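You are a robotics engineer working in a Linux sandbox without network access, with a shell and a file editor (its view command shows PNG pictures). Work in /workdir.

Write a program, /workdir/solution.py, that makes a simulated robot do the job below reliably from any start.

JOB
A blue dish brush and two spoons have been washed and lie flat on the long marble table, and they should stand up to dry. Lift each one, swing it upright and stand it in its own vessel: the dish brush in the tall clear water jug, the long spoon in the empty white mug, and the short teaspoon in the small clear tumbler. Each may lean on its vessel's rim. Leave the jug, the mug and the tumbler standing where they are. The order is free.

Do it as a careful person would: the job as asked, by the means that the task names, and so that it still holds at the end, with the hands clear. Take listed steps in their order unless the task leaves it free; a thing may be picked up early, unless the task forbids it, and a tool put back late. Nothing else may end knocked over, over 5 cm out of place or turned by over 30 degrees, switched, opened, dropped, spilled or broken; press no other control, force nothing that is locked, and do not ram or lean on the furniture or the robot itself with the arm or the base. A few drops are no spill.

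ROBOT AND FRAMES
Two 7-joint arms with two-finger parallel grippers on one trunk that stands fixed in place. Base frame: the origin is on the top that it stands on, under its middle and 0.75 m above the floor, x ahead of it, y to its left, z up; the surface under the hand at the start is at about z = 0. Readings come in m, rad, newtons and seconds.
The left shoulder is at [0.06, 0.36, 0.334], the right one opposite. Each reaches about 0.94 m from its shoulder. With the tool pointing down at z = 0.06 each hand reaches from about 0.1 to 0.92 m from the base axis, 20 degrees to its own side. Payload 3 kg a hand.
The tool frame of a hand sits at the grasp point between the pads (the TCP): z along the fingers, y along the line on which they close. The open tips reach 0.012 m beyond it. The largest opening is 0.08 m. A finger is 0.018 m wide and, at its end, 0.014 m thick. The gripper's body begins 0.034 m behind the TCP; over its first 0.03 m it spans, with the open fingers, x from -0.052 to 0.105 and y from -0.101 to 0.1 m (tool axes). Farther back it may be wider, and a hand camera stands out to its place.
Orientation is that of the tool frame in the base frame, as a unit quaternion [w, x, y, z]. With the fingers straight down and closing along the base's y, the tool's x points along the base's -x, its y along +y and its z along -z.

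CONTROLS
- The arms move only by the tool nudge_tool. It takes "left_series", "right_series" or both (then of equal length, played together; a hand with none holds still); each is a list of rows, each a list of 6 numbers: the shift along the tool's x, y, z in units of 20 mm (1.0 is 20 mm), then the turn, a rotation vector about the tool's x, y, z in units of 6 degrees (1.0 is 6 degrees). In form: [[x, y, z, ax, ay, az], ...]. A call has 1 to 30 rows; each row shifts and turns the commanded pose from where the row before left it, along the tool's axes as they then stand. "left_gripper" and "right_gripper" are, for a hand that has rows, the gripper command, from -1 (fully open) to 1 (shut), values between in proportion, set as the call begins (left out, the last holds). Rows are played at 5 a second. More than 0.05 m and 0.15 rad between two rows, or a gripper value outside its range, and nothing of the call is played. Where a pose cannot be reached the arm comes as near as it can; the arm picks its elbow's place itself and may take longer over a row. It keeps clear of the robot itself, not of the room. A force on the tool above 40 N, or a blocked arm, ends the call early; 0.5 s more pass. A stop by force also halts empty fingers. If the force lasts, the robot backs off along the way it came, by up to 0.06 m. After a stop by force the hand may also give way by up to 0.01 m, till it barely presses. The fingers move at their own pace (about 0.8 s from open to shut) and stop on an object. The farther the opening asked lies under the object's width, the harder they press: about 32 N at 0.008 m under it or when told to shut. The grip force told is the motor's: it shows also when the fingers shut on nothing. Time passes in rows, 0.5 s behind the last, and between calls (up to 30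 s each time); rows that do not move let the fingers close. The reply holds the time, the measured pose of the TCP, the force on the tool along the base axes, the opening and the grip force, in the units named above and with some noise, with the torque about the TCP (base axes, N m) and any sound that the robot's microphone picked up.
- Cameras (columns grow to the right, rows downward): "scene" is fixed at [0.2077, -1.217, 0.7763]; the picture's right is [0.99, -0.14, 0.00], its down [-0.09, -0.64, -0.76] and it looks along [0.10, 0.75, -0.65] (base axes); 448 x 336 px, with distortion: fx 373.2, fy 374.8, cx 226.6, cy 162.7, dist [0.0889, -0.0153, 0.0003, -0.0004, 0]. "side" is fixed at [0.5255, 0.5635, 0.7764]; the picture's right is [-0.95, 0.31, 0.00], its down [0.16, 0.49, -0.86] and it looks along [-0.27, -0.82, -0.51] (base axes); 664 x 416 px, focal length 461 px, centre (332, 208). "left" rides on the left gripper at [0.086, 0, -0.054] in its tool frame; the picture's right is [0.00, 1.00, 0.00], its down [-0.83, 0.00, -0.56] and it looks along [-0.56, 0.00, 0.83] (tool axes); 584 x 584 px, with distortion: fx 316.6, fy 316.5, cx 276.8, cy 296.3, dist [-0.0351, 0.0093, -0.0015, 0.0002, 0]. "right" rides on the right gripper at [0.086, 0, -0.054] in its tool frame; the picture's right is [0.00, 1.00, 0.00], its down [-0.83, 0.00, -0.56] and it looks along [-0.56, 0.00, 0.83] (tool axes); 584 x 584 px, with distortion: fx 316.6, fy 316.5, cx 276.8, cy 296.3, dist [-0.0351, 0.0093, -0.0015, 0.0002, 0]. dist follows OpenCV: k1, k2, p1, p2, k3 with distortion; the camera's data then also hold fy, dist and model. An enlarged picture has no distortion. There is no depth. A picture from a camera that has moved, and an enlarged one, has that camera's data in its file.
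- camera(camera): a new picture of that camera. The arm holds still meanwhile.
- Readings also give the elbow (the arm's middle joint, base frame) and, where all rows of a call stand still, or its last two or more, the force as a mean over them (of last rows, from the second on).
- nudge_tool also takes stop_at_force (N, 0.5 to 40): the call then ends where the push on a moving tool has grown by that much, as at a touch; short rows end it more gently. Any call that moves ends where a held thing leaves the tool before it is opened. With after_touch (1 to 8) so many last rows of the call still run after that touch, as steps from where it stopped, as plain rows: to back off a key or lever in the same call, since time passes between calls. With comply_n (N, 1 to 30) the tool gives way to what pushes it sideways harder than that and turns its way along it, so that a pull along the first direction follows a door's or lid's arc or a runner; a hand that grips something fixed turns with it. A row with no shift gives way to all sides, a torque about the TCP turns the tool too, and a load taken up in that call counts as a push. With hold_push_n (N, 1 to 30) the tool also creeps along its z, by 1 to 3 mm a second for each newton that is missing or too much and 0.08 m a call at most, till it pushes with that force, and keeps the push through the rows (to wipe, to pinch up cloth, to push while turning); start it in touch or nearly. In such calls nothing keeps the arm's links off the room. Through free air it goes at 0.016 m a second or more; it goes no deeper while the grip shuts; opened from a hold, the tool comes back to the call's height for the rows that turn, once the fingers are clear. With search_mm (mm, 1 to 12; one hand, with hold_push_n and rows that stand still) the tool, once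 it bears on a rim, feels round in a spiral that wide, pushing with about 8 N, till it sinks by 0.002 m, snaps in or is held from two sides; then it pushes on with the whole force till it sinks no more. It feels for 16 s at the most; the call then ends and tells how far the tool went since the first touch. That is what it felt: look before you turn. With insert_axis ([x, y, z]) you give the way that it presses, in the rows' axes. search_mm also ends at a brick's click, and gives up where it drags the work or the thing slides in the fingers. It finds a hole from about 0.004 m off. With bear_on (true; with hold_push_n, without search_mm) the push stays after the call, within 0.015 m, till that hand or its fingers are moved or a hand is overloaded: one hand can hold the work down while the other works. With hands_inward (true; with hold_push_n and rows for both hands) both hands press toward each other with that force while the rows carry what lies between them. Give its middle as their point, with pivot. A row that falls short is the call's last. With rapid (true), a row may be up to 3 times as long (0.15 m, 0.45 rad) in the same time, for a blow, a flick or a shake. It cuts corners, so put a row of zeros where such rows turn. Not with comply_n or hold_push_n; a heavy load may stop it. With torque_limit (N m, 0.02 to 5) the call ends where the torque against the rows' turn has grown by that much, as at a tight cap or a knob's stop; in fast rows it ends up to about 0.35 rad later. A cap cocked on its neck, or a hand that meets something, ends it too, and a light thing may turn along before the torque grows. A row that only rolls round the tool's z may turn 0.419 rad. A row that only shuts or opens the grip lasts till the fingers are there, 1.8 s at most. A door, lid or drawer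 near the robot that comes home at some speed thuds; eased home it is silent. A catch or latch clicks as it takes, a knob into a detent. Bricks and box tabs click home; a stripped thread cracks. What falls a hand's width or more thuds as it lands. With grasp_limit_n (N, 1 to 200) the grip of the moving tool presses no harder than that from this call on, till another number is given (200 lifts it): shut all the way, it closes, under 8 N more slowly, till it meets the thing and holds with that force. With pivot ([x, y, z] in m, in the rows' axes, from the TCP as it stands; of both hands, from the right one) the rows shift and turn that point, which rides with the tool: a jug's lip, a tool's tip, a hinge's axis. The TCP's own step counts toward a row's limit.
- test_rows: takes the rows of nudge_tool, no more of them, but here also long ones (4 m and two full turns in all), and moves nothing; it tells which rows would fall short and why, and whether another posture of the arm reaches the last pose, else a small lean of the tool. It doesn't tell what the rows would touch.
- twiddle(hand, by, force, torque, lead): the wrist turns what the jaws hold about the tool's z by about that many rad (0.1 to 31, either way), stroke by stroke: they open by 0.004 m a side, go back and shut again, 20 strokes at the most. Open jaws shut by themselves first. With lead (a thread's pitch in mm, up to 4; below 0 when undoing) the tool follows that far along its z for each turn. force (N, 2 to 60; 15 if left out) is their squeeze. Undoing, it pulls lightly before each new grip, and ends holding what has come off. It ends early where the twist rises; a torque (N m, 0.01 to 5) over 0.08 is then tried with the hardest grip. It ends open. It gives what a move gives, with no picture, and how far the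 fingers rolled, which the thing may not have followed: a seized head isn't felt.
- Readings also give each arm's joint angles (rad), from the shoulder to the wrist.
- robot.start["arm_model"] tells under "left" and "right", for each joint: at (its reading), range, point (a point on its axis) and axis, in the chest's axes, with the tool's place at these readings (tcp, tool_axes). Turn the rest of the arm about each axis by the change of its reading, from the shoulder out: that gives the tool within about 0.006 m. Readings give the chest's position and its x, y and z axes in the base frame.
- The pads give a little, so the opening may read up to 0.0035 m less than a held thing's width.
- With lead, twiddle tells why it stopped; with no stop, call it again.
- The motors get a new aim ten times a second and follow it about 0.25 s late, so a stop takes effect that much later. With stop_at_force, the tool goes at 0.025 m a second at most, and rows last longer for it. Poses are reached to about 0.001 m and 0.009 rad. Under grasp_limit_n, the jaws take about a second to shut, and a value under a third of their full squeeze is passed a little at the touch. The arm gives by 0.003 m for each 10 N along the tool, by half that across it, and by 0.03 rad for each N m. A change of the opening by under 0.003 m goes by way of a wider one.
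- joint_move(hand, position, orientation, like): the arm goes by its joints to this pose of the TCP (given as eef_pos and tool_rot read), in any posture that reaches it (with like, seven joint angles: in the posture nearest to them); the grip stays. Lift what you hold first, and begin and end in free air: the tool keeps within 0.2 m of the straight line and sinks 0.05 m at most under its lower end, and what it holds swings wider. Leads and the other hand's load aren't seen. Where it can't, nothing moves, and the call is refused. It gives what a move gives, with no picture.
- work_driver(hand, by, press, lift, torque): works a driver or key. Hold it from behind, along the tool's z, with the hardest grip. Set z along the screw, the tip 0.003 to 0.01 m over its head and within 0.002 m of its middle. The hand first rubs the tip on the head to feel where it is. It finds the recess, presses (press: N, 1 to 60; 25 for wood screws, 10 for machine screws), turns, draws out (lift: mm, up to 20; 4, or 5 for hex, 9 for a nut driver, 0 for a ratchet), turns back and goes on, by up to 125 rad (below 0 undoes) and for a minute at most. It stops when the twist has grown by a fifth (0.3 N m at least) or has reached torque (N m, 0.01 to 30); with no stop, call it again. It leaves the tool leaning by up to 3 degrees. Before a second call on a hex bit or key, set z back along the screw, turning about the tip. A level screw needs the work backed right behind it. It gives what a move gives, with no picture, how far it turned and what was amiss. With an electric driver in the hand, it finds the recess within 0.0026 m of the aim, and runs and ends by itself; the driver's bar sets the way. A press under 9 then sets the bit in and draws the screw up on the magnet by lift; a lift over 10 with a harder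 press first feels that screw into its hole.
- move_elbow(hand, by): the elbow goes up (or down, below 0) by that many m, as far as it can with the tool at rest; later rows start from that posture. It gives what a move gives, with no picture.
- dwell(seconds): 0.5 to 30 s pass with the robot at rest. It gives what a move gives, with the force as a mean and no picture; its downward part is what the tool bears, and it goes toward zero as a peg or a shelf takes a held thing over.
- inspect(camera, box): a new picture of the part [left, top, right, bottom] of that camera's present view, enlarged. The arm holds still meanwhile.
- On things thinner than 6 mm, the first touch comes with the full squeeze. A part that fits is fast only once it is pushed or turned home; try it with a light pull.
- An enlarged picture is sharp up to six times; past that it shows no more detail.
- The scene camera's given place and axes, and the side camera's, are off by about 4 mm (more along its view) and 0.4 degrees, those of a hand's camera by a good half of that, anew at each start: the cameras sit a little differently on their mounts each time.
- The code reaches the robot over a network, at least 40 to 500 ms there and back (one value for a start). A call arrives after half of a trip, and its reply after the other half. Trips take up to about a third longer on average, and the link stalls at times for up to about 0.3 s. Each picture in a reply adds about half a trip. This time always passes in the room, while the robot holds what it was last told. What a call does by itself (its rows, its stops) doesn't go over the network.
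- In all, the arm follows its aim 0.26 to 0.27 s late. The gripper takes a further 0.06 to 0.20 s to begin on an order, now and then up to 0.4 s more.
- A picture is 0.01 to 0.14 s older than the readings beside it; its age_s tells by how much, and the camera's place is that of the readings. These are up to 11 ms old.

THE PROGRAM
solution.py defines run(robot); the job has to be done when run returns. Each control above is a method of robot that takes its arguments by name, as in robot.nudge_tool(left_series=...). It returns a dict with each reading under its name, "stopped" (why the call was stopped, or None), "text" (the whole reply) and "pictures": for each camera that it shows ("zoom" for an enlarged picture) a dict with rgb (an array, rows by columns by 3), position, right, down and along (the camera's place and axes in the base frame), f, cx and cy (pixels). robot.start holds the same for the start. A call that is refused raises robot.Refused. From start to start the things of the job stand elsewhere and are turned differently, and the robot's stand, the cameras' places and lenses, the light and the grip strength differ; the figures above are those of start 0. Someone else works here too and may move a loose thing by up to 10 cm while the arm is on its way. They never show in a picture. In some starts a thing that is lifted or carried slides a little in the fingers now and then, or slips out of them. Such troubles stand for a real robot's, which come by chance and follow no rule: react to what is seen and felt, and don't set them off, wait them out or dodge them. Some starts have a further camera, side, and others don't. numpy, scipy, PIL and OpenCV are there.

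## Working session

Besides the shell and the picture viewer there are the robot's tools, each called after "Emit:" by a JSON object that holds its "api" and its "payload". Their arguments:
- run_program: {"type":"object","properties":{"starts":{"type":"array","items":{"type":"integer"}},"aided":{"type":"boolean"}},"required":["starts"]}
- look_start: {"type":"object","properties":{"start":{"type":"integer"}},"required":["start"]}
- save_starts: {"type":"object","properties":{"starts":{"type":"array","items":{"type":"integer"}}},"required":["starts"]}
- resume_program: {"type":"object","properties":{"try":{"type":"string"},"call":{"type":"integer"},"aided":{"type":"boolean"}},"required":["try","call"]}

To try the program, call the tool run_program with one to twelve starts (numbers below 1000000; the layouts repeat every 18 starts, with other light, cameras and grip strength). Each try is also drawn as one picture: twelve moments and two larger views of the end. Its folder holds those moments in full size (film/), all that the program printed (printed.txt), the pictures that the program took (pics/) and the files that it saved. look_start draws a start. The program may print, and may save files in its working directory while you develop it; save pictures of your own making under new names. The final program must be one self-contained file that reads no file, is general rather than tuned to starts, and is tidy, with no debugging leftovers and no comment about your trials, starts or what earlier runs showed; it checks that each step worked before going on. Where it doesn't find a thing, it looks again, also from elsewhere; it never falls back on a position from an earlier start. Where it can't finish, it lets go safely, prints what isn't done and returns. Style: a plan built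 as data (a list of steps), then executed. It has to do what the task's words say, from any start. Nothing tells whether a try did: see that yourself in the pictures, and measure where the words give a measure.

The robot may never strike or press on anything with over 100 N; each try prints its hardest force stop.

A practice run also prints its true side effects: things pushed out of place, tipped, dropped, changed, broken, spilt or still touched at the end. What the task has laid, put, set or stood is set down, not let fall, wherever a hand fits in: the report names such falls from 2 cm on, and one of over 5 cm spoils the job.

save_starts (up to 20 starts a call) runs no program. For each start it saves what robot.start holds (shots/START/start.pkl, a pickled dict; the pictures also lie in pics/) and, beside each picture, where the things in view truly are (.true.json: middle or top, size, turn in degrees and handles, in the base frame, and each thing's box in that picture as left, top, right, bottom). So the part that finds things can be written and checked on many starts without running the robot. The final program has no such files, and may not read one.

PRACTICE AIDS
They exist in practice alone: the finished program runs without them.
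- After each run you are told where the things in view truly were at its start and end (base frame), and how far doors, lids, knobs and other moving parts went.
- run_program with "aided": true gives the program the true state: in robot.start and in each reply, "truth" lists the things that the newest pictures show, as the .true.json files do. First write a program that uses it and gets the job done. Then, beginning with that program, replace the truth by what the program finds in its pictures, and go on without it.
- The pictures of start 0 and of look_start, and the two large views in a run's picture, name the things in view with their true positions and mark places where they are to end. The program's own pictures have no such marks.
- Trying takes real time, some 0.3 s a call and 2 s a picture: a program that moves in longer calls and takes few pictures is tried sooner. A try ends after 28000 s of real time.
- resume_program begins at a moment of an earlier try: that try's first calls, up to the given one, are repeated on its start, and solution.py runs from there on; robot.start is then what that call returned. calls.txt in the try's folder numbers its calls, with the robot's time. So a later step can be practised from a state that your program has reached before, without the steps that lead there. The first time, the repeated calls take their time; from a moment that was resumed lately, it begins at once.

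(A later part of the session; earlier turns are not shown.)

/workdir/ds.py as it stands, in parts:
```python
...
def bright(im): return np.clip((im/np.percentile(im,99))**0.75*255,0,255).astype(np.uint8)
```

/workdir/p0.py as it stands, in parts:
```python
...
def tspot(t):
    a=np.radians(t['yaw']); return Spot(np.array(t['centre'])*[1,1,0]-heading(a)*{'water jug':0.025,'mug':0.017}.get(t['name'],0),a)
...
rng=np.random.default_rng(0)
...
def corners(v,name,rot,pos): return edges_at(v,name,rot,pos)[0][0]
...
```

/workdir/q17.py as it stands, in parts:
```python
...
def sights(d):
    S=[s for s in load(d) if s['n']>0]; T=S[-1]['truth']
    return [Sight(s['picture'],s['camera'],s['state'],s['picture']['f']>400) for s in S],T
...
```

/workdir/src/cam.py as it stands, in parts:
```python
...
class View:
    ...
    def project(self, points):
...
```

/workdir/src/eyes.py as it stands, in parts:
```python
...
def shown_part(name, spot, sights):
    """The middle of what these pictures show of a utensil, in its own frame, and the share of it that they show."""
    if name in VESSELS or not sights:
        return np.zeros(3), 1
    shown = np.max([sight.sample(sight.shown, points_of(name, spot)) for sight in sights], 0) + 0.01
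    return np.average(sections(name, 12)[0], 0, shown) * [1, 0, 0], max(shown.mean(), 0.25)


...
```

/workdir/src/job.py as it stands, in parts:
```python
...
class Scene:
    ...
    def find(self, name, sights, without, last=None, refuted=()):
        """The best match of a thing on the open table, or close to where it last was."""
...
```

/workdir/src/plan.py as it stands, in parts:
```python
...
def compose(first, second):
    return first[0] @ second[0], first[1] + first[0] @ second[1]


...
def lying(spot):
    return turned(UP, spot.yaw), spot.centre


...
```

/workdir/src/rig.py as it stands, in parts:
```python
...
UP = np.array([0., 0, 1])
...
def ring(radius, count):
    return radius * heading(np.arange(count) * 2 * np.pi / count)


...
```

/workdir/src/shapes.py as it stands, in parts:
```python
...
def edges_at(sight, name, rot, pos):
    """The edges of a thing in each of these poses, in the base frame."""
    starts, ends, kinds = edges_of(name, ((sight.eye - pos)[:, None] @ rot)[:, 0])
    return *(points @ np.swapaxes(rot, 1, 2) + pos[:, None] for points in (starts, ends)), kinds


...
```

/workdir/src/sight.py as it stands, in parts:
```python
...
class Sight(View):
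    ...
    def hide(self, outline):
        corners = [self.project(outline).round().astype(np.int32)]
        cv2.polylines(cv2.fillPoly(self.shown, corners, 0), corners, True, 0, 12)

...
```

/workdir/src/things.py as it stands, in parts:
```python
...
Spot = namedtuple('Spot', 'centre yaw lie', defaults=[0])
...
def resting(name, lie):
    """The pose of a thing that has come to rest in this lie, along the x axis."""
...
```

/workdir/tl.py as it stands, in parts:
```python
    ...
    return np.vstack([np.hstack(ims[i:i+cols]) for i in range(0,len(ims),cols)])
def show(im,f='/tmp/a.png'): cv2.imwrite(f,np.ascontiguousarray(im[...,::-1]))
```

```bash
cd /workdir && cat src/plan.py | sed -n 150,250p; cat q17.py; cat mock.py | head -120; cat final.py
```

```text
    """The cheapest ways for the arm to take the tool along one of these paths, each given with its cost; best first."""
    if not options:
        return []
    paths, costs = [option[0] for option in options], np.array([option[1] for option in options])
    (rot, pos), room = stack(paths), room_along(space, paths, margin)
    costs = costs + 100 * np.maximum(0.012 - room, 0)
    index = np.array([i for i in np.argsort(costs) if room[i] > 0][:300], int)
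    if start is None:
        track, index = postures(space.arm, rot[index, 0], pos[index, 0], ROLLS).reshape(-1, 1, 7), np.repeat(index, 4 * len(ROLLS))
    else:
        track = np.tile(start, (len(index), 1, 1))
    for k in range(1, pos.shape[1] + 1):
        keep = slack(track[:, -1]) > (0.16 if k == 1 and start is None else 0.1)
        track, index = track[keep], index[keep]
        if k < pos.shape[1]:
            track = np.concatenate([track, follow(space.arm, track[:, -1], rot[index, k], pos[index, k])[:, None]], 1)
    strides = np.linalg.norm(np.diff(pos, axis=1), axis=-1) + 0.1 * np.linalg.norm(np.diff(rot, axis=1), axis=(-1, -2)) + 0.01
    strain = (np.abs(np.diff(track, axis=1)).max(-1) / strides[index]).max(1, initial=0)
    cost = costs[index] + 0.15 * strain + 3 * np.maximum(0.45 - slack(track).min(1), 0)
    cost += 0.4 * np.linalg.norm(track[:, 0] - (space.q if start is None else start), axis=1)
    for q in space.shunned:
        cost += 3 * np.exp(-np.linalg.norm(track[:, 0] - q, axis=1) / 0.25) + 2 * np.exp(-np.linalg.norm(track[:, 0] - q, axis=1) / 1.5)
    order, ways = np.array([i for i in np.argsort(cost) if strain[i] < 14], int), {}
    for _ in range(40):
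        part, order = order[:80], order[80:]
        gap = np.full(len(part), np.inf)
        for k in range(pos.shape[1])[::-1]:
            gap[gap > 0] = np.minimum(gap[gap > 0], space.gap(track[part[gap > 0], k], margin))
        cost[part] += 50 * np.maximum(np.minimum(room[index[part]], 0.02) - gap, 0)
        for i in sorted(part[gap > 0], key=lambda i: cost[i]):
            ways.setdefault(index[i], Way(cost[i], track[i, 0], track[i, -1], paths[index[i]], index[i]))
        order = order[~np.isin(index[order], list(ways))]
        if len(ways) >= most or not len(order):
            break
    return sorted(ways.values(), key=lambda way: way.cost)


def descents(space, name, spot, grasps, height):
    """Paths from this height to the grasps for which the hand has room, straight down if they can be, each with its cost and grasp."""
    poses = [compose(lying(spot), grasp_hold(name, grasp)) for grasp in grasps]
    roomy = sorted(np.flatnonzero(room_along(space, [[pose] for pose in poses], CLOSE) > 0), key=lambda i: grasps[i].cost)
    found = []
    for i in roomy[:200]:
        point, _, thick = section(name, grasps[i].back)
        drop, facing = (max(point[2] + thick, 0.018) + 0.002) * UP, np.arctan2(poses[i][0][1, 1], poses[i][0][0, 1])
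        hovers = [HOVER * (UP + slant) for slant in (0 * UP, *heading(facing + np.arange(8) * np.pi / 4))]
        paths = [[shifted(poses[i], by) for by in (hover + (height - HOVER) * UP, hover + (height - HOVER) / 2 * UP, hover,
                                                   (hover + drop) / 2, drop, 0)] for hover in hovers]
        room = np.minimum(room_along(space, paths, CLOSE), 0.012)
        best = np.argmax(room + 0.002 * (np.arange(len(room)) == 0) * (room > 0))
        found.append((paths[best], grasps[i].cost + 0.5 * (best > 0), grasps[i]))
    return found


def plumb_path(name, grasp, spot, height):
    """Straight down from this height to a grasp on a utensil that lies at this spot."""
    pose = compose(lying(spot), grasp_hold(name, settled(grasp)))
    return [shifted(pose, share * height * UP) for share in (1, 0.6, 0.3, 0)]


def skim_path(start, hold, spot):
    """From a grasp, low over the table to where the utensil lies at this spot, and up from there."""
    end = compose(lying(spot), hold)
    line = [shifted(compose(pose, hold), SKIM * UP) for pose in blend(compose(start, inverse(hold)), lying(spot), 8)]
    return [start, *line, end, shifted(end, 0.6 * HOVER * UP), shifted(end, 1.2 * HOVER * UP)]


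def leanings(name, vessel, toward):
    """A utensil's poses on the middle of the vessel's floor, from upright to leaning that way close to the rim."""
    skin, rot, tip = skin_of(name), turned([0, 1, 0], np.pi / 2), vessel.floor * UP
    poses = [(rot, tip - rot @ (skin.max(0) * [1, 0, 0.5]))]
    for angle in np.radians(np.arange(1, 22)):
        swing = turned(heading(toward + np.pi / 2), angle)
        pose = compose((swing, tip - swing @ tip), poses[0])
        places = skin @ pose[0].T + pose[1]
        if np.linalg.norm(places[places[:, 2] < vessel.top, :2], axis=1).max() > vessel.inner - 0.006:
            break
        poses.append(pose)
    return poses


def stances(name, vessel, centre, bounds):
    """Ways of standing a utensil so that its handle keeps off the walls: its poses going in and when left, with their costs."""
    for toward, cost in ((0, 0), (180, 0), (60, 1), (-60, 1), (120, 1), (-120, 1)):
        poses = leanings(name, vessel, np.radians(toward))
        for yaw in np.radians(np.arange(0, 360, 12)):
            upright, slanting, leaning = (compose((turned(UP, yaw), 0 * UP), poses[k]) for k in (0, len(poses) // 2, -1))
            end = centre + leaning[1] + leaning[0] @ section(name, 0)[0]
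            if np.minimum(end - bounds[0], bounds[1] - end)[:2].min() > 0.05:
                yield from (((upright, leaning), cost), ((upright, slanting), cost + 0.7), ((slanting, slanting), cost + 1.4))


def placing_path(hold, vessel, stance, centre):
    """From where the camera sees the rim to over it, down to the floor, over to the rim, and back off the handle."""
    going, leaning = (shifted(compose(pose, hold), centre) for pose in stance)
    rise, back = (vessel.top - vessel.floor + OVER_RIM) * UP, 0.06 * -leaning[0][:, 2] + 0.02 * UP
    nod = max(np.arctan2(-going[0][2, 0], -going[0][2, 2]) - np.radians(12), 0)
    peek = going[0] @ turned([0, 1, 0], nod), going[1] + rise
    return [peek, *(shifted(going, share * rise) for share in (1, 0.4, 0)), *(shifted(leaning, share * back) for share in (0, 0.5, 1))]


from p0 import *
free=lambda p:np.ones(p.shape[:-1],bool)
def perr(name,f,sp,k):
    i=1 if k==1 else 9
    return 1000*((points_of(name,f)[i]-points_of(name,sp)[i])@turned(UP,sp.yaw))[:2],(np.degrees(f.yaw-sp.yaw)+180)%360-180
def sights(d):
    S=[s for s in load(d) if s['n']>0]; T=S[-1]['truth']
    return [Sight(s['picture'],s['camera'],s['state'],s['picture']['f']>400) for s in S],T
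if __name__=='__main__':
  for st in sys.argv[1:]:
    k=int(st)%18; V,T=sights('034_'+st); sp=tspot(T['teaspoon']); print(st,k)
    for group in ((0,1,2),(3,4,5),(6,7,8),(9,10,11),(12,13,14),(17,18,19),(20,21),(15,16)):
        name='spoon' if group[0]==15 else 'teaspoon'; sp=tspot(T[name]); out=[]
        a=rng.normal(0,0.2) if k==2 and name=='teaspoon' else 0; p=points_of(name,sp)[9]*[1,1,0]; last=Spot(p+turned(UP,a)@(sp.centre-p)+rng.normal(0,0.003,3)*[1,1,0],sp.yaw+a)
        for i in group:
            f=find(name,[V[i]],last.centre[:2]-.03,last.centre[:2]+.03,free,rng,last); e,y=perr(name,f.spot,sp,k)
            out.append('q%.2f v%.2f e%3.0f %3.0f y%4.0f%s'%(f.quality,f.view,*e,y,'L' if f.spot.lie else ' '))
        print('  %2d'%group[0],' | '.join(out),flush=True)
import os; os.environ['OMP_NUM_THREADS']=os.environ['OPENBLAS_NUM_THREADS']='1'
from lay import *
import sys,time,io,contextlib,traceback
G=src('kin','cam','body','rig','things','plan','room','sight','shapes','eyes','dev','job','main'); globals().update(G)
TY={0:-.08,1:-.18,2:.03,3:.22,4:.27,5:.12,6:-.18,7:.02,8:.12,9:.13,10:.22,11:.23,12:-.08,13:.02,14:.12,15:-.08,16:-.18,17:-.08}
class Mock:
    class Refused(Exception): pass
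    def __init__(s,k,seed=None):
        s.start=start(k); s.st={a:b for a,b in s.start.items() if a not in('pictures','text')}; s.W=layout(G,k)[0]; s.held=None; s.n=0; s.calls={}; s.done={}
        w=WALL.get(k,0.67); s.table=Table([w-0.38*np.sign(w),TY[k]])
        if seed is not None:
            rng=np.random.default_rng(seed*100+k)
            for n in rng.choice(list(s.W),2,replace=False):
                for _ in range(200):
                    sp=Spot(s.W[n].centre+heading(rng.uniform(0,7))*rng.uniform(0.04,0.1),s.W[n].yaw+rng.uniform(-.3,.3))
                    pts=np.array([sp.centre+heading(sp.yaw)*p[0] for p in sections(n,9)[0]]) if n in UTENSILS else sp.centre[None]; r=0.02 if n in UTENSILS else VESSELS[n].outer+0.005
                    sol=[x for m in s.W if m!=n for x in solids_of(m,s.W[m])]+Eyes.boxes(None,0,s.table)+[block((0,0),1,0.045),block((.06,.36),1,0.06),block((.06,-.36),1,0.06)]
                    if min(block_distance(pts,x).min() for x in sol)>r and s.table.inset(pts).min()>r: s.W[n]=sp;break
    def setq(s,arm,q):
        R,p=tool_pose(arm,q); s.st[arm+'_joint angles']=list(q); s.st[arm+'_eef_pos']=list(p); s.st[arm+'_tool_rot']=list(np.roll(Rotation.from_matrix(R).as_quat(),1))
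    def rep(s,k,stopped=None): s.calls[k]=s.calls.get(k,0)+1; return dict(s.st,stopped=stopped,text='')
    def joint_move(s,hand,position,orientation,like): s.setq(hand,np.array(like)); return s.rep('j')
    def play(s,arm,rows,guard=False):
        q=np.array(s.st[arm+'_joint angles']); R,p=tool_pose(arm,q)
        for r in rows:
            p=p+R@np.array(r[:3])*0.02; R=R@Rotation.from_rotvec(np.array(r[3:])*np.radians(6)).as_matrix()
            q2=follow(arm,q[None],R[None],p[None])[0]
            if not slack(q2)>0: return q,'short'
            q0,q=q,q2
            if guard==3 and s.held and s.held[2]:
                n,H,_=s.held; T=compose((R,p),inverse(H)); v=HOMES[n]
                if (T[1]+T[0]@section(n,length_of(n))[0])[2]<VESSELS[v].floor-0.0005 and r[2]!=0 and (R@r[:3])[2]<-0.9*np.linalg.norm(r[:3]): return q0,'as much as was asked'
        return q,None
    def test_rows(s,**kw):
        (k,rows),=kw.items(); return {'text':'fall short' if s.play(k[:-7],rows)[1] else ''}
    def nudge_tool(s,**kw):
        arm='left' if 'left_series' in kw else 'right'; g=kw.get(arm+'_gripper'); pose=tool_pose(arm,np.array(s.st[arm+'_joint angles']))
        if g is not None and not (g==1 and s.held):
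            s.st[arm+'_grip_width']=0.04*(1-g)
            if g==1:
                for n in UTENSILS:
                    if n not in s.W: continue
                    H=compose(inverse(lying(s.W[n])),pose); pts=sections(n,100)[0]; d=np.linalg.norm(pts-H[1],axis=1)
                    if d.min()<0.034:
                        back=d.argmin()/99*length_of(n); hang=0.012<back<{'spoon':0.066,'teaspoon':0.041,'dish brush':0.033}[n] and 0.6<H[0][0,2]<0.8
                        a=np.arctan2(H[0][0,1],-H[0][1,1]) if H[0][1,1]<0 else np.arctan2(-H[0][0,1],H[0][1,1]); c=pts[d.argmin()]; T=turned(UP,-a); H=compose((T,c-T@c),H); H=(H[0],H[1]*[1,0,1])
                        s.held=[n,H,None]; s.back=back; s.canhang=hang; s.st[arm+'_grip_width']=0.01
            elif s.held:
                n,H,hung=s.held; T=compose(pose,inverse(H)); s.held=None
                if hung: s.done[n]=T; del s.W[n]
                else: s.W[n]=Spot(T[1]*[1,1,0],np.arctan2(T[0][1,0],T[0][0,0]))
        q,why=s.play(arm,kw[arm+'_series'],kw.get('stop_at_force'))
        if s.st[arm+'_grip_width']>.07 and kw.get('stop_at_force')==3 and len(kw[arm+'_series'])>5: why='as much as was asked'; q=np.array(s.st[arm+'_joint angles'])
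        if kw.get('stop_at_force')==15:
            n=min(UTENSILS,key=lambda n:np.linalg.norm(s.W[n].centre-pose[1]) if n in s.W else 9); s.W[n]=s.W[n]._replace(centre=s.W[n].centre+(tool_pose(arm,q)[1]-pose[1])*[1,1,0])
        if kw.get('stop_at_force')==6:
            n=min(['spoon','teaspoon'],key=lambda n:np.linalg.norm(s.W[n].centre-pose[1]) if n in s.W else 9); s.raked=getattr(s,'raked',None) or (n,s.W[n].centre.copy(),pose[1].copy()); d=(tool_pose(arm,q)[1]-s.raked[2])*[1,1,0]
            s.W[n]=s.W[n]._replace(centre=s.raked[1]+2.1*d)
        else: s.raked=None
        s.setq(arm,q)
        if s.held and not s.held[2] and s.canhang and s.st[arm+'_eef_pos'][2]>0.09:
            s.seat=seat_of(s.held[0],Grasp(0,s.back,np.arcsin(s.held[1][0][0,2]),1,0))
            s.held[1:]=seat_hold(s.held[0],s.seat),True
        return s.rep('n',why if why!='short' else None)
    def camera(s,camera): s.rep('c'); return {'pictures':{camera:None}}
class Eyes:
    def boxes(s,sights,table): return [block(table.place([0.12,-0.02]),0.095,0,(0.116,0.066),np.radians(-93)),block(table.place([0.295,0.05]),0.095,0,(0.116,0.066),np.radians(-88))]
class Blind:
    eye=np.zeros(3)
    shown=None
    def __init__(s,pic,cam,st):
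        if cam in OTHER: s.hand=tool_pose(cam,np.array(st[cam+'_joint angles'])); s.axes,s.eye=compose(s.hand,(CAMERA_AXES,CAMERA_PLACE))
    def sample(s,_,c):
        l=(c-s.eye)@s.axes; return (np.abs(l[:,0])<0.8*l[:,2])&(l[:,1]>-0.8*l[:,2])&(l[:,1]<0.3*l[:,2])
    def hide(s,*a): pass
def stub(r):
    G.update(Sight=Blind,find_boxes=lambda s,t:Eyes.boxes(0,0,t),find=lambda n,*a:Match(1,1,r.W.get(n)) if n in r.W else Match(0,0,None),match=lambda n,*a:Match(1,1,r.W.get(n)),standing=lambda n,*a:float(n in r.done),seat_seen=lambda *a:(r.seat,1))
_route=Space.route
def route(s,a,b,m,l,rng):
    t=time.time(); r=_route(s,a,b,m,l,rng); G['RT'].append(('+' if r else '-')+{0:'a',0.06:'b'}.get(l,'c')+('%d'%(time.time()-t) if time.time()-t>3 else '')); return r
Space.route=route
if __name__=='__main__':
    verbose='-v' in sys.argv
    for a in sys.argv[1:]:
        if a=='-v': continue
        G['RT']=[]; k,*seed=map(int,a.split(':')); r=Mock(k,*seed); stub(r); G['spy']=lambda r:r; G['find_table']=lambda s:r.table; LOG['t0']=t0=time.time(); LOG['loud']=1
        out=io.StringIO()
        with contextlib.redirect_stdout(sys.stdout if verbose else out):
            try: G['run'](r)
            except Exception: print('CRASH',traceback.format_exc()[-150:].replace(chr(10),' '))
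        L=out.getvalue().split('\n'); o=out.getvalue()
        print(a,''.join(G['RT']).replace('+a+','++').replace('+a+','++'),'done',len(r.done),r.calls,'%ds'%(time.time()-t0),' | '.join(' '.join(l.split()[3:]).replace('dish brush','brush').split('Spot')[0][:52] for l in L if '] shift' in l or '] drag' in l or '] rake' in l),sorted(set(l.split('] ')[-1] for l in L if 'SETBACK' in l or 'Not done' in l)),o[o.index('CRASH'):] if 'CRASH' in o else '',flush=True)
import re,ast,collections,sys
parts='head kin cam body rig things plan room sight shapes eyes job main'.split()
text='\n\n\n'.join(open(f'/workdir/src/{p}.py').read().strip('\n') for p in parts)+'\n'
text=text.replace('"""\n\n\nfrom coll','"""\nfrom coll',1)
lines=[l for l in text.split('\n') if not re.match(r'\s*note\(',l) and not l.endswith('# dev')]
text='\n'.join(lines); tree=ast.parse(text)
out=sys.argv[1] if len(sys.argv)>1 else '/workdir/solution.py'
open(out,'w').write(text)
words=collections.Counter(re.findall(r'[A-Za-z_]\w*',re.sub(r'(?s)""".*?"""|#[^\n]*','',text)))
for n in ast.walk(tree):
    names=[n.name] if isinstance(n,(ast.FunctionDef,ast.ClassDef)) else [n.id] if isinstance(n,ast.Name) and isinstance(n.ctx,ast.Store) else [n.attr] if isinstance(n,ast.Attribute) and isinstance(n.ctx,ast.Store) else [a.asname or a.name for a in n.names] if isinstance(n,(ast.Import,ast.ImportFrom)) else [n.arg] if isinstance(n,ast.arg) else []
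    for x in names:
        if words[x]<2 and x not in('run','__init__','_'): print('unused',x,n.lineno)
for f in ast.walk(tree):
    if isinstance(f,ast.FunctionDef):
        st={n.id for n in ast.walk(f) if isinstance(n,ast.Name) and isinstance(n.ctx,ast.Store)}|{a.arg for a in f.args.args}
        ld={n.id for n in ast.walk(f) if isinstance(n,ast.Name) and isinstance(n.ctx,ast.Load)}
        if st-ld-{'_','self'}: print('unused in',f.name,st-ld-{'_','self'})
print(len(lines),'lines, longest',max(map(len,lines)),'; over 150:',sum(len(l)>150 for l in lines)); assert 'note(' not in text and 'LOG' not in text
```

```bash
cd /workdir && cp -r src src_v9 && sed -n 1,149p src/plan.py; cat p0.py; cat q14.py | head -30; ls data | tr '\n' ' '; cat keep.sh; df -h . | tail -1
```

```text
# ---------------------------------------------------------------- grasps and placings
# A pose is a rotation matrix and a position; a hold is the tool's pose in a utensil's frame.
# back: from the handle's end; tilt: of the fingers toward the bowl; side: 1 with the camera toward the bowl;
# skew: the turn that the closing fingers take out.
Grasp = namedtuple('Grasp', 'cost back tilt side skew')
# How a utensil sits between the pads: the pivot, in the tool's frame, lies this far back from the handle's end;
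# pitch is its angle to the fingers, roll its turn about itself, skew its angle to the pads.
Seat = namedtuple('Seat', 'back pitch roll skew pivot')
Way = namedtuple('Way', 'cost first last poses index')
HOVER, OVER_RIM, SKIM = 0.05, 0.03, 0.005
WIDE_OPEN = 0.08


def compose(first, second):
    return first[0] @ second[0], first[1] + first[0] @ second[1]


def inverse(pose):
    return pose[0].T, -pose[0].T @ pose[1]


def shifted(pose, by):
    return pose[0], pose[1] + by


def apart(first, second):
    return np.linalg.norm(first[1] - second[1]) + 0.04 * np.linalg.norm(first[0] - second[0])


def lying(spot):
    return turned(UP, spot.yaw), spot.centre


def grasp_hold(name, grasp):
    """The pads well down round the handle, as far as the table lets them."""
    sin, cos = np.sin(grasp.tilt), np.cos(grasp.tilt)
    rot = np.array([[grasp.side * cos, 0, sin], [0, -grasp.side, 0], [grasp.side * sin, 0, -cos]])
    point = section(name, grasp.back)[0]
    above = max(0.0006 + 0.012 * cos + 0.009 * abs(sin) - point[2], -0.006)
    return compose((turned(UP, grasp.skew), point), (rot, above * UP))


def settled(grasp):
    return grasp._replace(skew=0.0)


def seat_of(name, grasp):
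    rot, pos = inverse(grasp_hold(name, settled(grasp)))
    return Seat(grasp.back, grasp.side * (np.pi / 2 - grasp.tilt), np.pi * (grasp.side < 0), 0.0, pos + rot @ section(name, grasp.back)[0])


def seated(name, seat):
    """A utensil's pose in the tool's frame."""
    rot = turned([0, 1, 0], seat.pitch) @ [[0, 0, 1], [0, -1, 0], [1, 0, 0]] @ turned(UP, seat.skew) @ turned([1, 0, 0], seat.roll)
    return rot, seat.pivot - dot(rot, section(name, seat.back)[0][..., None, :])


def seat_hold(name, seat):
    return inverse(seated(name, seat))


def balanced(name, back):
    return 0.35 < back / length_of(name) < 0.65


def load_of(name, seat):
    """Balls in the tool's frame that fill a held utensil, also if it should sag."""
    points, wide, thick = sections(name, 10)
    holds = [seat_hold(name, seat._replace(pitch=share * seat.pitch)) for share in ([1] if balanced(name, seat.back) else [1, 0.5, 0])]
    return np.vstack([np.c_[(points - pos) @ rot, np.max([wide, thick], 0, initial=0.008)] for rot, pos in holds])


def lift_height(name):
    return 0.7 * length_of(name) + 0.02


def lifting_grasps(name):
    """Slanting fingers near the handle's end, which leave the hand outside the vessel; square to it, so as not to roll it."""
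    return sorted(Grasp(0.6 * rank + abs(45 - tilt) / 6, back, np.radians(tilt), 1, 0.0)
                  for rank, back in enumerate(UTENSILS[name].grips) for tilt in (45, 50, 39))


def over_utensil(name, grasp):
    """Whether the gripper's body stays clear of the utensil that it grips."""
    (rot, pos), body, (points, wide, thick) = grasp_hold(name, grasp), BALLS[BALLS[:, 0] == 7], sections(name, 16)
    return (cross_distance(body[:, 1:4] @ rot.T + pos, points) - body[:, 4:] - np.maximum(wide, thick)).min() > 0.005


@cache
def shifting_grasps(name):
    """Grasps anywhere on a utensil's handle, the plain ones cheapest."""
    grasps = [Grasp(abs(tilt) / 40 + abs(skew) / 12 + 4 * abs(share - 0.43), share * length_of(name), side * np.radians(tilt), side, np.radians(skew))
              for share, tilt, side, skew in product((0.06, 0.13, 0.2, 0.3, 0.4, 0.48, 0.56), (0, 10, 20, 33, 45, 50, -10, -20), (1, -1), (0, -12, 12, -24, 24))]
    return [grasp for grasp in grasps if over_utensil(name, grasp)]


def lowest_tips(rot):
    """From the TCP to the lowest corner of the open fingers, for a tool that is turned in these ways."""
    corners = np.array([(x, side * y, 0.012) for x in (-0.009, 0.009) for side in (-1, 1) for y in (0.04, 0.054)]) @ np.swapaxes(rot, 1, 2)
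    return corners[np.arange(len(rot)), corners[..., 2].argmin(1)]


def pressing(name, spot, rot, backs):
    """The tool's places at which, turned in these ways, one fingertip rests on a lying utensil so far from the handle's end."""
    points, wide, thick = section(name, backs)
    hollow = (wide > 2 * thick) & (points[:, 0] > 0)
    return spot.centre + (points + np.outer(thick * ~hollow, UP)) @ lying(spot)[0].T - lowest_tips(rot)


def pressings(space, name, spot, rng):
    """Tool poses that set a fingertip on a lying utensil: drawn at random, then turned bit by bit to where the arm has most room."""
    def room(q):
        gaps = np.minimum(space.gap(np.nan_to_num(q), CLOSE), 0.015)
        return np.nan_to_num(np.minimum(gaps, 0.1 * (slack(q) - 0.14)), nan=-1)

    rot = Rotation.random(80000, rng).as_matrix()
    rot = rot[rot[:, 2, 2] < -0.45]
    backs = rng.choice([0.045, 0.1, 0.16, 0.25, 0.78, 0.84, 0.92], len(rot)) * length_of(name)
    pos = pressing(name, spot, rot, backs)
    best = np.argsort(-np.minimum(space.hand_gap(rot, pos, CLOSE), 0.015))[:1000]
    q = postures(space.arm, rot[best], pos[best], rng.choice(ROLLS, (len(best), 8))).reshape(-1, 7)
    q, backs = q[slack(q) > 0], np.repeat(backs[best], 32)[slack(q) > 0]
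    best = np.argsort(-room(q))[:60]
    q, backs = q[best], backs[best]
    for spread in np.geomspace(0.08, 0.02, 7):
        tries = (q[:, None] + np.vstack([np.zeros(7), rng.normal(0, spread, (19, 7))])).reshape(-1, 7)
        rot = link_frames(space.arm, tries)[0][:, 7]
        tries = follow(space.arm, tries, rot, pressing(name, spot, rot, np.repeat(backs, 20)))
        q = tries.reshape(-1, 20, 7)[np.arange(len(q)), (room(tries) - (rot[:, 2, 2] > -0.42)).reshape(-1, 20).argmax(1)]
    return [tool_pose(space.arm, posture) for posture in q[room(q) > 0]]


def drag_path(pose, move):
    """In from above the far end, down on the utensil, along the table and up again."""
    slant = unit(move) + UP
    return [shifted(pose, by) for by in (move + HOVER * UP, 0.025 * slant, 0.005 * slant, 0, move / 2, move, move + HOVER * UP)]


def stack(paths):
    return (np.array([[pose[k] for pose in path] for path in paths]) for k in (0, 1))


def room_along(space, paths, margin):
    """For each path of tool poses, the least gap round the hand."""
    rot, pos = stack(paths)
    return space.hand_gap(rot.reshape(-1, 3, 3), pos.reshape(-1, 3), margin).reshape(len(paths), -1).min(1)


def clear_ways(space, options, margin, start=None, most=20):
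import sys,time
from ds import *
globals().update(src('kin','cam','body','rig','things','plan','room','sight','shapes','eyes'))
def sights_of(S,why='survey'): return [Sight(s['picture'],s['camera'],s['state']) for s in S if why in s['why'] and 'look' in s['why']]
ALL=sorted(os.listdir('/workdir/data'))
def tspot(t):
    a=np.radians(t['yaw']); return Spot(np.array(t['centre'])*[1,1,0]-heading(a)*{'water jug':0.025,'mug':0.017}.get(t['name'],0),a)
def crop(v,pts,pad=12,size=320,lines=(),gain=True):
    p=v.project(pts); c=(p.min(0)+p.max(0))/2; h=np.ptp(p,axis=0).max()/2+pad; k=size/(2*h)
    M=np.array([[k,0,size/2-k*c[0]],[0,k,size/2-k*c[1]]])
    im=cv2.warpAffine(bright(v.rgb) if gain else v.rgb,M,(size,size),flags=cv2.INTER_CUBIC)
    for col,l in lines:
        for q in v.project(np.reshape(l,(-1,3)))@M[:,:2].T+M[:,2]: cv2.circle(im,tuple(np.round(q*16).astype(int).tolist()),14,col,-1,cv2.LINE_AA,4)
    return im
rng=np.random.default_rng(0)
def poses(x): return turned(UP,x[:,2]),np.c_[x[:,:2],0*x[:,0]]
def fit1(v,name,sp,spread=(0.003,0.003,0.03)):
    x=climb(lambda x:agreement(v,name,*poses(x))[0],np.r_[sp.centre[:2],sp.yaw],np.array(spread),rng,6,100)[0]
    return x,[a[0] for a in agreement(v,name,*poses(x[None]))]
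def corners(v,name,rot,pos): return edges_at(v,name,rot,pos)[0][0]
def spose(s):
    st=s['state']; a=s['camera']; return Rotation.from_quat(np.roll(st[a+'_tool_rot'],-1)).as_matrix(),np.array(st[a+'_eef_pos'])
def true_seat(name,t,pose,old):
    from scipy.optimize import least_squares
    R,p=pose; c=R.T@(t['centre']-p); h=R.T@(t['handles'][0]-p)
    cx,cz,hu,hz={'spoon':(-0.0014,0.009,-0.026,0.008),'teaspoon':(-0.001,0.007,-0.019,0.007),'dish brush':(0,0.02,-0.065,0.013)}[name]
    def miss(x):
        H=seated(name,Seat(x[0],x[1],0,0,old.pivot+[x[2],0,0])); return np.r_[H[1]+H[0]@[cx,0,cz]-c,H[1]+H[0]@[hu+cx,0,hz]-h,0.3*x[2]]
    x=least_squares(miss,[old.back,old.pitch,0]).x
    return Seat(x[0],x[1],0.,0.,old.pivot+[x[2],0,0])
from mock import *
def scene_for(k,mode):
    r=Mock(k); rig=Rig(r); sc=Scene(rig); sc.table=r.table; sc.clutter=Eyes.boxes(0,0,r.table); sc.spots=dict(r.W); sc.choose_parks(); sc.arm=None
    if mode!='all':
        for n in('spoon','dish brush'): del sc.spots[n]
    if mode=='stood': sc.stood|={'spoon','dish brush'}
    return sc
if __name__=='__main__':
 name='teaspoon'
 for k,mode in ((2,'all'),(2,'stood'),(9,'all'),(12,'all'),(1,'stood')):
    sc=scene_for(k,mode); sp=sc.spots[name]
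    for arm in sc.arms:
        space=sc.space(arm,[name],0.052); P=[];K=[]
        for tilt,skew,share,side,roll in product(range(0,76,5),range(-180,180,6),(0.83,0.88,0.92),(1,-1),(0,)):
            t=np.radians(tilt); sin,cos=np.sin(-t),np.cos(t)
            rot=turned(UP,np.radians(skew))@np.array([[side*cos,0,sin],[0,-side,0],[side*sin,0,-cos]])
            cs=np.array([(x,0,0.012) for x in(-.009,.009)])@rot.T; low=cs[cs[:,2].argmin()]
            pos=section(name,0.83*length_of(name))[0]*[1,1,0]+heading(np.radians(skew))*(share-0.83)*length_of(name)+0.001*UP-low
            P.append(compose(lying(sp),(rot,pos))); K.append((tilt,skew,share,side))
        gap=room_along(space,[[p] for p in P],CLOSE); ok=np.flatnonzero(gap>0)
        print(k,mode,arm,'hand ok',len(ok),'best',K[gap.argmax()],gap.max().round(4))
        ok=sorted(ok,key=lambda i:abs(K[i][1]))[:300]
        ways=clear_ways(space,[([shifted(P[i],0.02*UP-0.02*P[i][0][:,2]),P[i]],abs(K[i][1])/20) for i in ok],CLOSE,most=12)
        print('    ',len(ways),[(K[ok[w.index]],round(w.cost,1),gap[ok[w.index]].round(3)) for w in ways[:6]],flush=True)
023_18 023_21 023_22 023_23 024_19 024_24 024_25 024_27 026_19 026_20 026_26 026_28 026_29 026_31 026_32 026_33 028_26 028_30 028_31 028_35 028_39 028_40 028_42 028_45 028_46 028_51 028_54 028_70 029_112 029_113 029_114 029_116 030_108 030_111 030_115 030_117 030_118 030_119 030_120 030_121 031_122 031_123 031_124 031_125 031_130 031_131 031_132 031_134 032_145 032_146 032_163 032_164 032_181 032_182 033_199 033_200 033_204 033_205 033_207 033_210 033_217 033_218 034_117 034_146 034_163 034_181 034_182 034_200 034_207 034_218 #!/bin/bash
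# keep.sh RUN : copy saved pictures of all starts of a run
for d in /workdir/runs/$1_start*; do s=${d##*start}; mkdir -p /workdir/data/$1_$s; cp $d/s[0-9][0-9][0-9].png $d/sights.pkl /workdir/data/$1_$s/ 2>/dev/null; done
/dev/vda        252G  5.8G   76G   8% /
```

```bash
cd /workdir && cat > q20.py <<'E'
from q17 import *
for st in sys.argv[1:]:
    k=int(st)%18; V,T=sights('034_'+st); out=[]
    for i,v in enumerate(V):
        if not v.enlarged or i==16: continue
        sp=tspot(T['teaspoon']); f=find('teaspoon',[v],sp.centre[:2]-.03,sp.centre[:2]+.03,free,rng,sp); s='%2d x%.1f T q%.2f v%.2f p%.2f'%(i,v.focal[0]/316,f.quality,f.view,shown_part('teaspoon',f.spot,[v])[1])
        g=find('spoon',[v],sp.centre[:2]-.04,sp.centre[:2]+.04,free,rng,sp); s+=' S q%.2f v%.2f'%(g.quality,g.view)
        for n in('teaspoon','spoon'):
            R,p=lying(tspot(T[n])); v.hide(edges_at(v,n,R[None],p[None])[0][0]); c=[v.project(edges_at(v,n,R[None],p[None])[0][0]).round().astype(np.int32)]; cv2.polylines(v.shown,c,True,0,40)
        best=max((find('teaspoon',[v],c[:2]-.03,c[:2]+.03,free,rng,Spot(c,rng.uniform(0,7))) for c in sp.centre+np.vstack([0*UP,ring(0.05,4)])),key=lambda f:f.quality*(f.view>0.18))
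        print(st,k,s,' F q%.2f v%.2f'%(best.quality,best.view),flush=True)
E
export OMP_NUM_THREADS=1; (timeout 500 python3 q20.py 200 207 163 > /tmp/o1 2>&1 &) ; timeout 500 python3 q20.py 218 117 146 > /tmp/o2 2>&1; sleep 15; paste /tmp/o1 /tmp/o2
```

```text
200 2  1 x3.2 T q0.76 v0.78 p0.51 S q0.41 v0.41  F q0.76 v0.44	218 2  1 x3.2 T q0.82 v0.73 p0.43 S q0.49 v0.37  F q0.87 v0.49
200 2  2 x5.4 T q0.88 v0.78 p0.51 S q0.00 v0.10  F q0.63 v0.25	218 2  2 x5.4 T q0.84 v0.73 p0.43 S q0.52 v0.37  F q0.66 v0.38
200 2  4 x2.1 T q0.58 v0.68 p0.34 S q0.36 v0.43  F q0.61 v0.46	218 2  4 x2.2 T q0.61 v0.67 p0.34 S q0.42 v0.44  F q0.76 v0.46
200 2  5 x4.6 T q0.61 v0.57 p0.34 S q0.00 v0.10  F q0.53 v0.33	218 2  5 x4.6 T q0.63 v0.73 p0.43 S q0.00 v0.10  F q0.70 v0.36
200 2  7 x3.6 T q0.61 v0.42 p0.34 S q0.47 v0.34  F q0.53 v0.22	218 2  7 x3.6 T q0.74 v0.65 p0.43 S q0.49 v0.34  F q0.49 v0.52
200 2  8 x5.8 T q0.65 v0.42 p0.34 S q0.00 v0.10  F q0.59 v0.31	218 2  8 x5.8 T q0.77 v0.65 p0.43 S q0.46 v0.34  F q0.57 v0.27
200 2 10 x2.7 T q0.85 v0.90 p0.51 S q0.62 v0.49  F q0.53 v0.67	218 2 10 x2.7 T q0.86 v0.90 p0.43 S q0.53 v0.49  F q0.65 v0.67
200 2 11 x4.4 T q0.84 v0.90 p0.51 S q0.63 v0.49  F q0.56 v0.23	218 2 11 x4.4 T q0.82 v0.90 p0.43 S q0.00 v0.10  F q0.00 v0.10
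200 2 13 x2.7 T q0.57 v0.84 p0.43 S q0.41 v0.46  F q0.60 v0.23	218 2 13 x2.7 T q0.78 v0.87 p0.43 S q0.47 v0.41  F q0.73 v0.55
200 2 14 x4.2 T q0.78 v0.82 p0.43 S q0.44 v0.46  F q0.68 v0.38	218 2 14 x4.2 T q0.85 v0.87 p0.43 S q0.00 v0.10  F q0.62 v0.25
200 2 18 x2.8 T q0.70 v0.73 p0.34 S q0.00 v0.10  F q0.80 v0.67	218 2 18 x2.8 T q0.69 v0.79 p0.43 S q0.28 v0.71  F q0.79 v0.67
200 2 19 x5.5 T q0.72 v0.73 p0.34 S q0.00 v0.10  F q0.00 v0.10	218 2 19 x5.4 T q0.73 v0.79 p0.43 S q0.00 v0.10  F q0.00 v0.10
200 2 21 x2.8 T q0.77 v0.70 p0.43 S q0.43 v0.59  F q0.00 v0.10	218 2 21 x2.7 T q0.81 v0.70 p0.43 S q0.41 v0.59  F q0.58 v0.31
207 9  1 x2.5 T q0.75 v0.92 p0.59 S q0.35 v0.87  F q0.57 v0.55	117 9  1 x3.1 T q0.62 v0.79 p0.59 S q0.31 v0.75  F q0.69 v0.49
207 9  2 x5.3 T q0.77 v0.87 p0.51 S q0.38 v0.83  F q0.53 v0.64	117 9  2 x5.8 T q0.71 v0.75 p0.51 S q0.32 v0.71  F q0.48 v0.48
207 9  4 x2.2 T q0.71 v1.01 p0.59 S q0.36 v0.67  F q0.43 v0.64	117 9  4 x2.1 T q0.65 v1.01 p0.59 S q0.31 v0.96  F q0.00 v0.10
207 9  5 x3.9 T q0.71 v0.96 p0.51 S q0.33 v0.96  F q0.65 v0.31	117 9  5 x4.2 T q0.70 v0.96 p0.51 S q0.34 v0.90  F q0.00 v0.10
207 9  7 x3.4 T q0.78 v0.77 p0.59 S q0.45 v0.73  F q0.63 v0.58	117 9  7 x3.6 T q0.73 v0.83 p0.59 S q0.36 v0.78  F q0.00 v0.10
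207 9  8 x5.8 T q0.73 v0.73 p0.51 S q0.56 v0.37  F q0.68 v0.41	117 9  8 x5.8 T q0.71 v0.83 p0.59 S q0.32 v0.79  F q0.00 v0.10
207 9 10 x2.0 T q0.93 v1.01 p0.59 S q0.38 v0.96  F q0.88 v0.57	117 9 10 x2.8 T q0.58 v0.99 p0.59 S q0.30 v0.93  F q0.58 v0.46
207 9 11 x3.7 T q0.97 v0.96 p0.51 S q0.35 v0.90  F q0.77 v0.67	117 9 11 x4.4 T q0.65 v0.94 p0.51 S q0.32 v0.88  F q0.51 v0.36
207 9 13 x2.6 T q0.86 v0.90 p0.59 S q0.34 v0.85  F q0.88 v0.59	117 9 13 x3.7 T q0.74 v0.86 p0.59 S q0.27 v0.81  F q0.50 v0.58
207 9 14 x4.8 T q0.87 v0.85 p0.51 S q0.32 v0.80  F q0.62 v0.43	117 9 14 x5.8 T q0.79 v0.86 p0.59 S q0.00 v0.10  F q0.42 v0.33
207 9 18 x2.2 T q0.88 v1.01 p0.59 S q0.43 v0.96  F q0.86 v0.67	117 9 18 x2.4 T q0.77 v1.01 p0.59 S q0.38 v0.96  F q0.67 v0.46
207 9 19 x3.9 T q0.88 v0.96 p0.51 S q0.43 v0.90  F q0.75 v0.75	117 9 19 x4.4 T q0.83 v0.96 p0.51 S q0.40 v0.90  F q0.52 v0.64
207 9 21 x2.5 T q0.69 v0.90 p0.51 S q0.00 v0.10  F q0.71 v0.46	117 9 21 x2.7 T q0.62 v0.96 p0.51 S q0.00 v0.10  F q0.59 v0.51
163 1  1 x3.0 T q0.60 v1.24 p1.01 S q0.19 v0.57  F q0.00 v0.10	146 2  1 x2.9 T q0.55 v0.65 p0.34 S q0.36 v0.41  F q0.54 v0.72
163 1  2 x5.0 T q0.60 v0.59 p0.59 S q0.33 v0.54  F q0.00 v0.10	146 2  2 x5.3 T q0.62 v0.69 p0.34 S q0.00 v0.10  F q0.77 v0.28
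163 1  4 x3.1 T q0.82 v1.11 p1.01 S q0.79 v0.46  F q0.70 v0.52	146 2  5 x3.3 T q0.99 v0.90 p0.43 S q0.36 v0.85  F q0.64 v0.33
163 1  5 x5.8 T q0.79 v0.70 p0.59 S q0.54 v0.65  F q0.40 v0.20	146 2  7 x3.6 T q0.77 v0.68 p0.43 S q0.46 v0.33  F q0.81 v0.52
163 1  7 x3.3 T q0.65 v1.24 p1.01 S q0.60 v0.59  F q0.44 v0.24	146 2  8 x5.8 T q0.85 v0.68 p0.43 S q0.40 v0.33  F q0.50 v0.38
163 1  8 x5.5 T q0.70 v0.61 p0.59 S q0.64 v0.50  F q0.00 v0.10	146 2 10 x2.4 T q0.90 v0.90 p0.43 S q0.47 v0.44  F q0.78 v0.67
163 1 10 x2.5 T q0.80 v1.13 p1.01 S q0.69 v0.48  F q0.46 v0.27	146 2 11 x4.0 T q0.94 v0.90 p0.43 S q0.55 v0.49  F q0.55 v0.39
163 1 11 x4.7 T q0.81 v0.76 p0.68 S q0.56 v0.71  F q-0.00 v0.12	146 2 13 x2.8 T q0.92 v0.77 p0.43 S q0.49 v0.37  F q0.81 v0.47
163 1 13 x3.3 T q0.65 v1.21 p1.01 S q0.85 v0.39  F q0.65 v0.33	146 2 14 x5.2 T q0.89 v0.77 p0.43 S q0.00 v0.10  F q-0.00 v0.12
163 1 14 x5.7 T q0.76 v0.68 p0.68 S q0.55 v0.63  F q0.65 v0.31	146 2 18 x2.8 T q0.85 v0.78 p0.43 S q0.52 v0.45  F q0.81 v0.67
163 1 18 x1.7 T q0.66 v0.96 p0.76 S q0.45 v0.80  F q0.00 v0.10	146 2 19 x5.5 T q0.93 v0.78 p0.43 S q0.56 v0.45  F q0.00 v0.10
163 1 19 x3.3 T q0.65 v0.64 p0.51 S q0.61 v0.54  F q0.00 v0.10	146 2 21 x2.8 T q0.81 v0.75 p0.51 S q0.33 v0.64  F q0.68 v0.28
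163 1 21 x2.7 T q0.72 v0.70 p0.51 S q0.62 v0.54  F q0.00 v0.10	
```

```bash
cd /workdir && cat > q21.py <<'E'
from q17 import *
ims=[]
for st,ii in (('200',(1,18)),('218',(1,4)),('207',(10,13,18)),('146',(7,10)),('117',(1,)),('163',(4,13))):
    k=int(st)%18; V,T=sights('034_'+st)
    for i in ii:
        v=V[i]; sp=tspot(T['teaspoon']); R,p=lying(sp); tr=corners(v,'teaspoon',R[None],p[None])
        for n in('teaspoon','spoon'):
            R,p=lying(tspot(T[n])); v.hide(edges_at(v,n,R[None],p[None])[0][0]); c=[v.project(edges_at(v,n,R[None],p[None])[0][0]).round().astype(np.int32)]; cv2.polylines(v.shown,c,True,0,40)
        b=max((find('teaspoon',[v],c[:2]-.03,c[:2]+.03,free,rng,Spot(c,rng.uniform(0,7))) for c in sp.centre+np.vstack([0*UP,ring(0.05,4)])),key=lambda f:f.quality*(f.view>0.18))
        R,p=compose(lying(b.spot),resting('teaspoon',b.spot.lie)); im=bright(v.rgb).copy()
        cv2.polylines(im,[v.project(tr).round().astype(np.int32)],True,(0,255,0),1); cv2.polylines(im,[v.project(corners(v,'teaspoon',R[None],p[None])).round().astype(np.int32)],True,(255,0,0),2)
        cv2.putText(im,'%s %d q%.2f v%.2f'%(st,i,b.quality,b.view),(5,30),0,1,(255,255,0),2); ims.append(cv2.resize(im,(320,320),interpolation=cv2.INTER_AREA))
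cv2.imwrite('/tmp/a.png',np.vstack([np.hstack(ims[i:i+4]) for i in (0,4,8)])[...,::-1])
E
export OMP_NUM_THREADS=1; python3 q21.py
```

```text
(no output)
```

View /tmp/a.png

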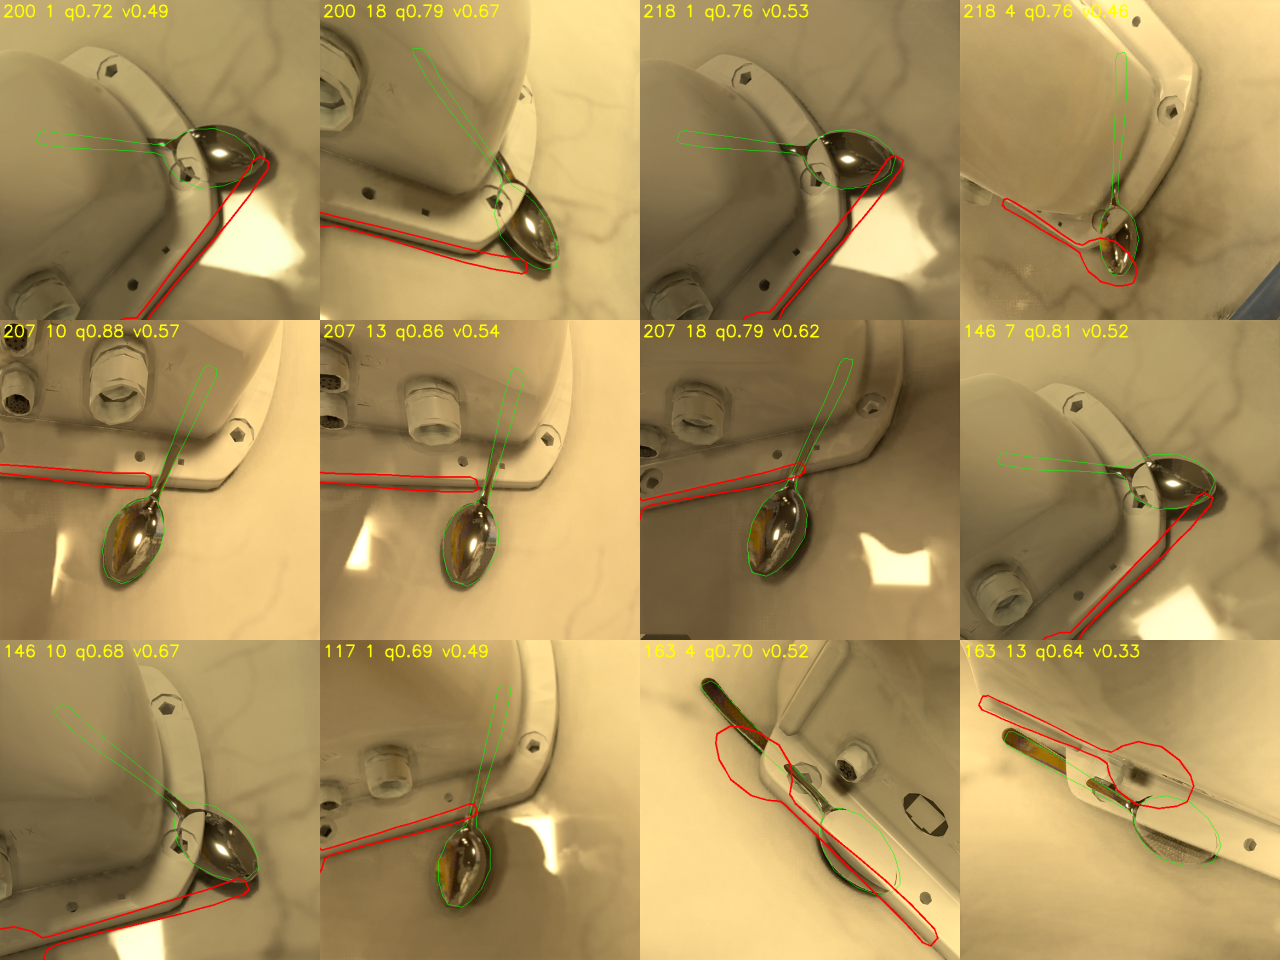

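```bash
cd /workdir && cat > q22.py <<'E'
from q17 import *
ims=[]
for st,ii in (('200',(1,18)),('218',(4,)),('207',(10,18)),('146',(10,)),('117',(1,)),('163',(4,13))):
    k=int(st)%18; V,T=sights('034_'+st)
    for i in ii:
        v=V[i]; im=bright(v.rgb).copy(); im[v.shown==0]=im[v.shown==0]*0.75
        for y in(-.36,.36):
          for z,col in((0,(255,0,0)),(0.008,(0,0,255))):
            P=[(x,y+h,z) for x,h in PL]+[(x,y-h,z) for x,h in PL[::-1]] if (PL:=eval(sys.argv[1])) else 0
            if abs(y-v.eye[1])<.4: cv2.polylines(im,[v.project(np.array(P)).round().astype(np.int32)],True,col,1)
        cv2.putText(im,'%s %d'%(st,i),(5,30),0,1,(255,255,0),2); ims.append(cv2.resize(im,(420,420),interpolation=cv2.INTER_AREA))
cv2.imwrite('/tmp/a.png',np.vstack([np.hstack(ims[i:i+3]) for i in (0,3,6)])[...,::-1])
E
export OMP_NUM_THREADS=1; python3 q22.py "((-0.079, 0.067), (0.063, 0.095), (0.082, 0.075))"
```

```text
(no output)
```

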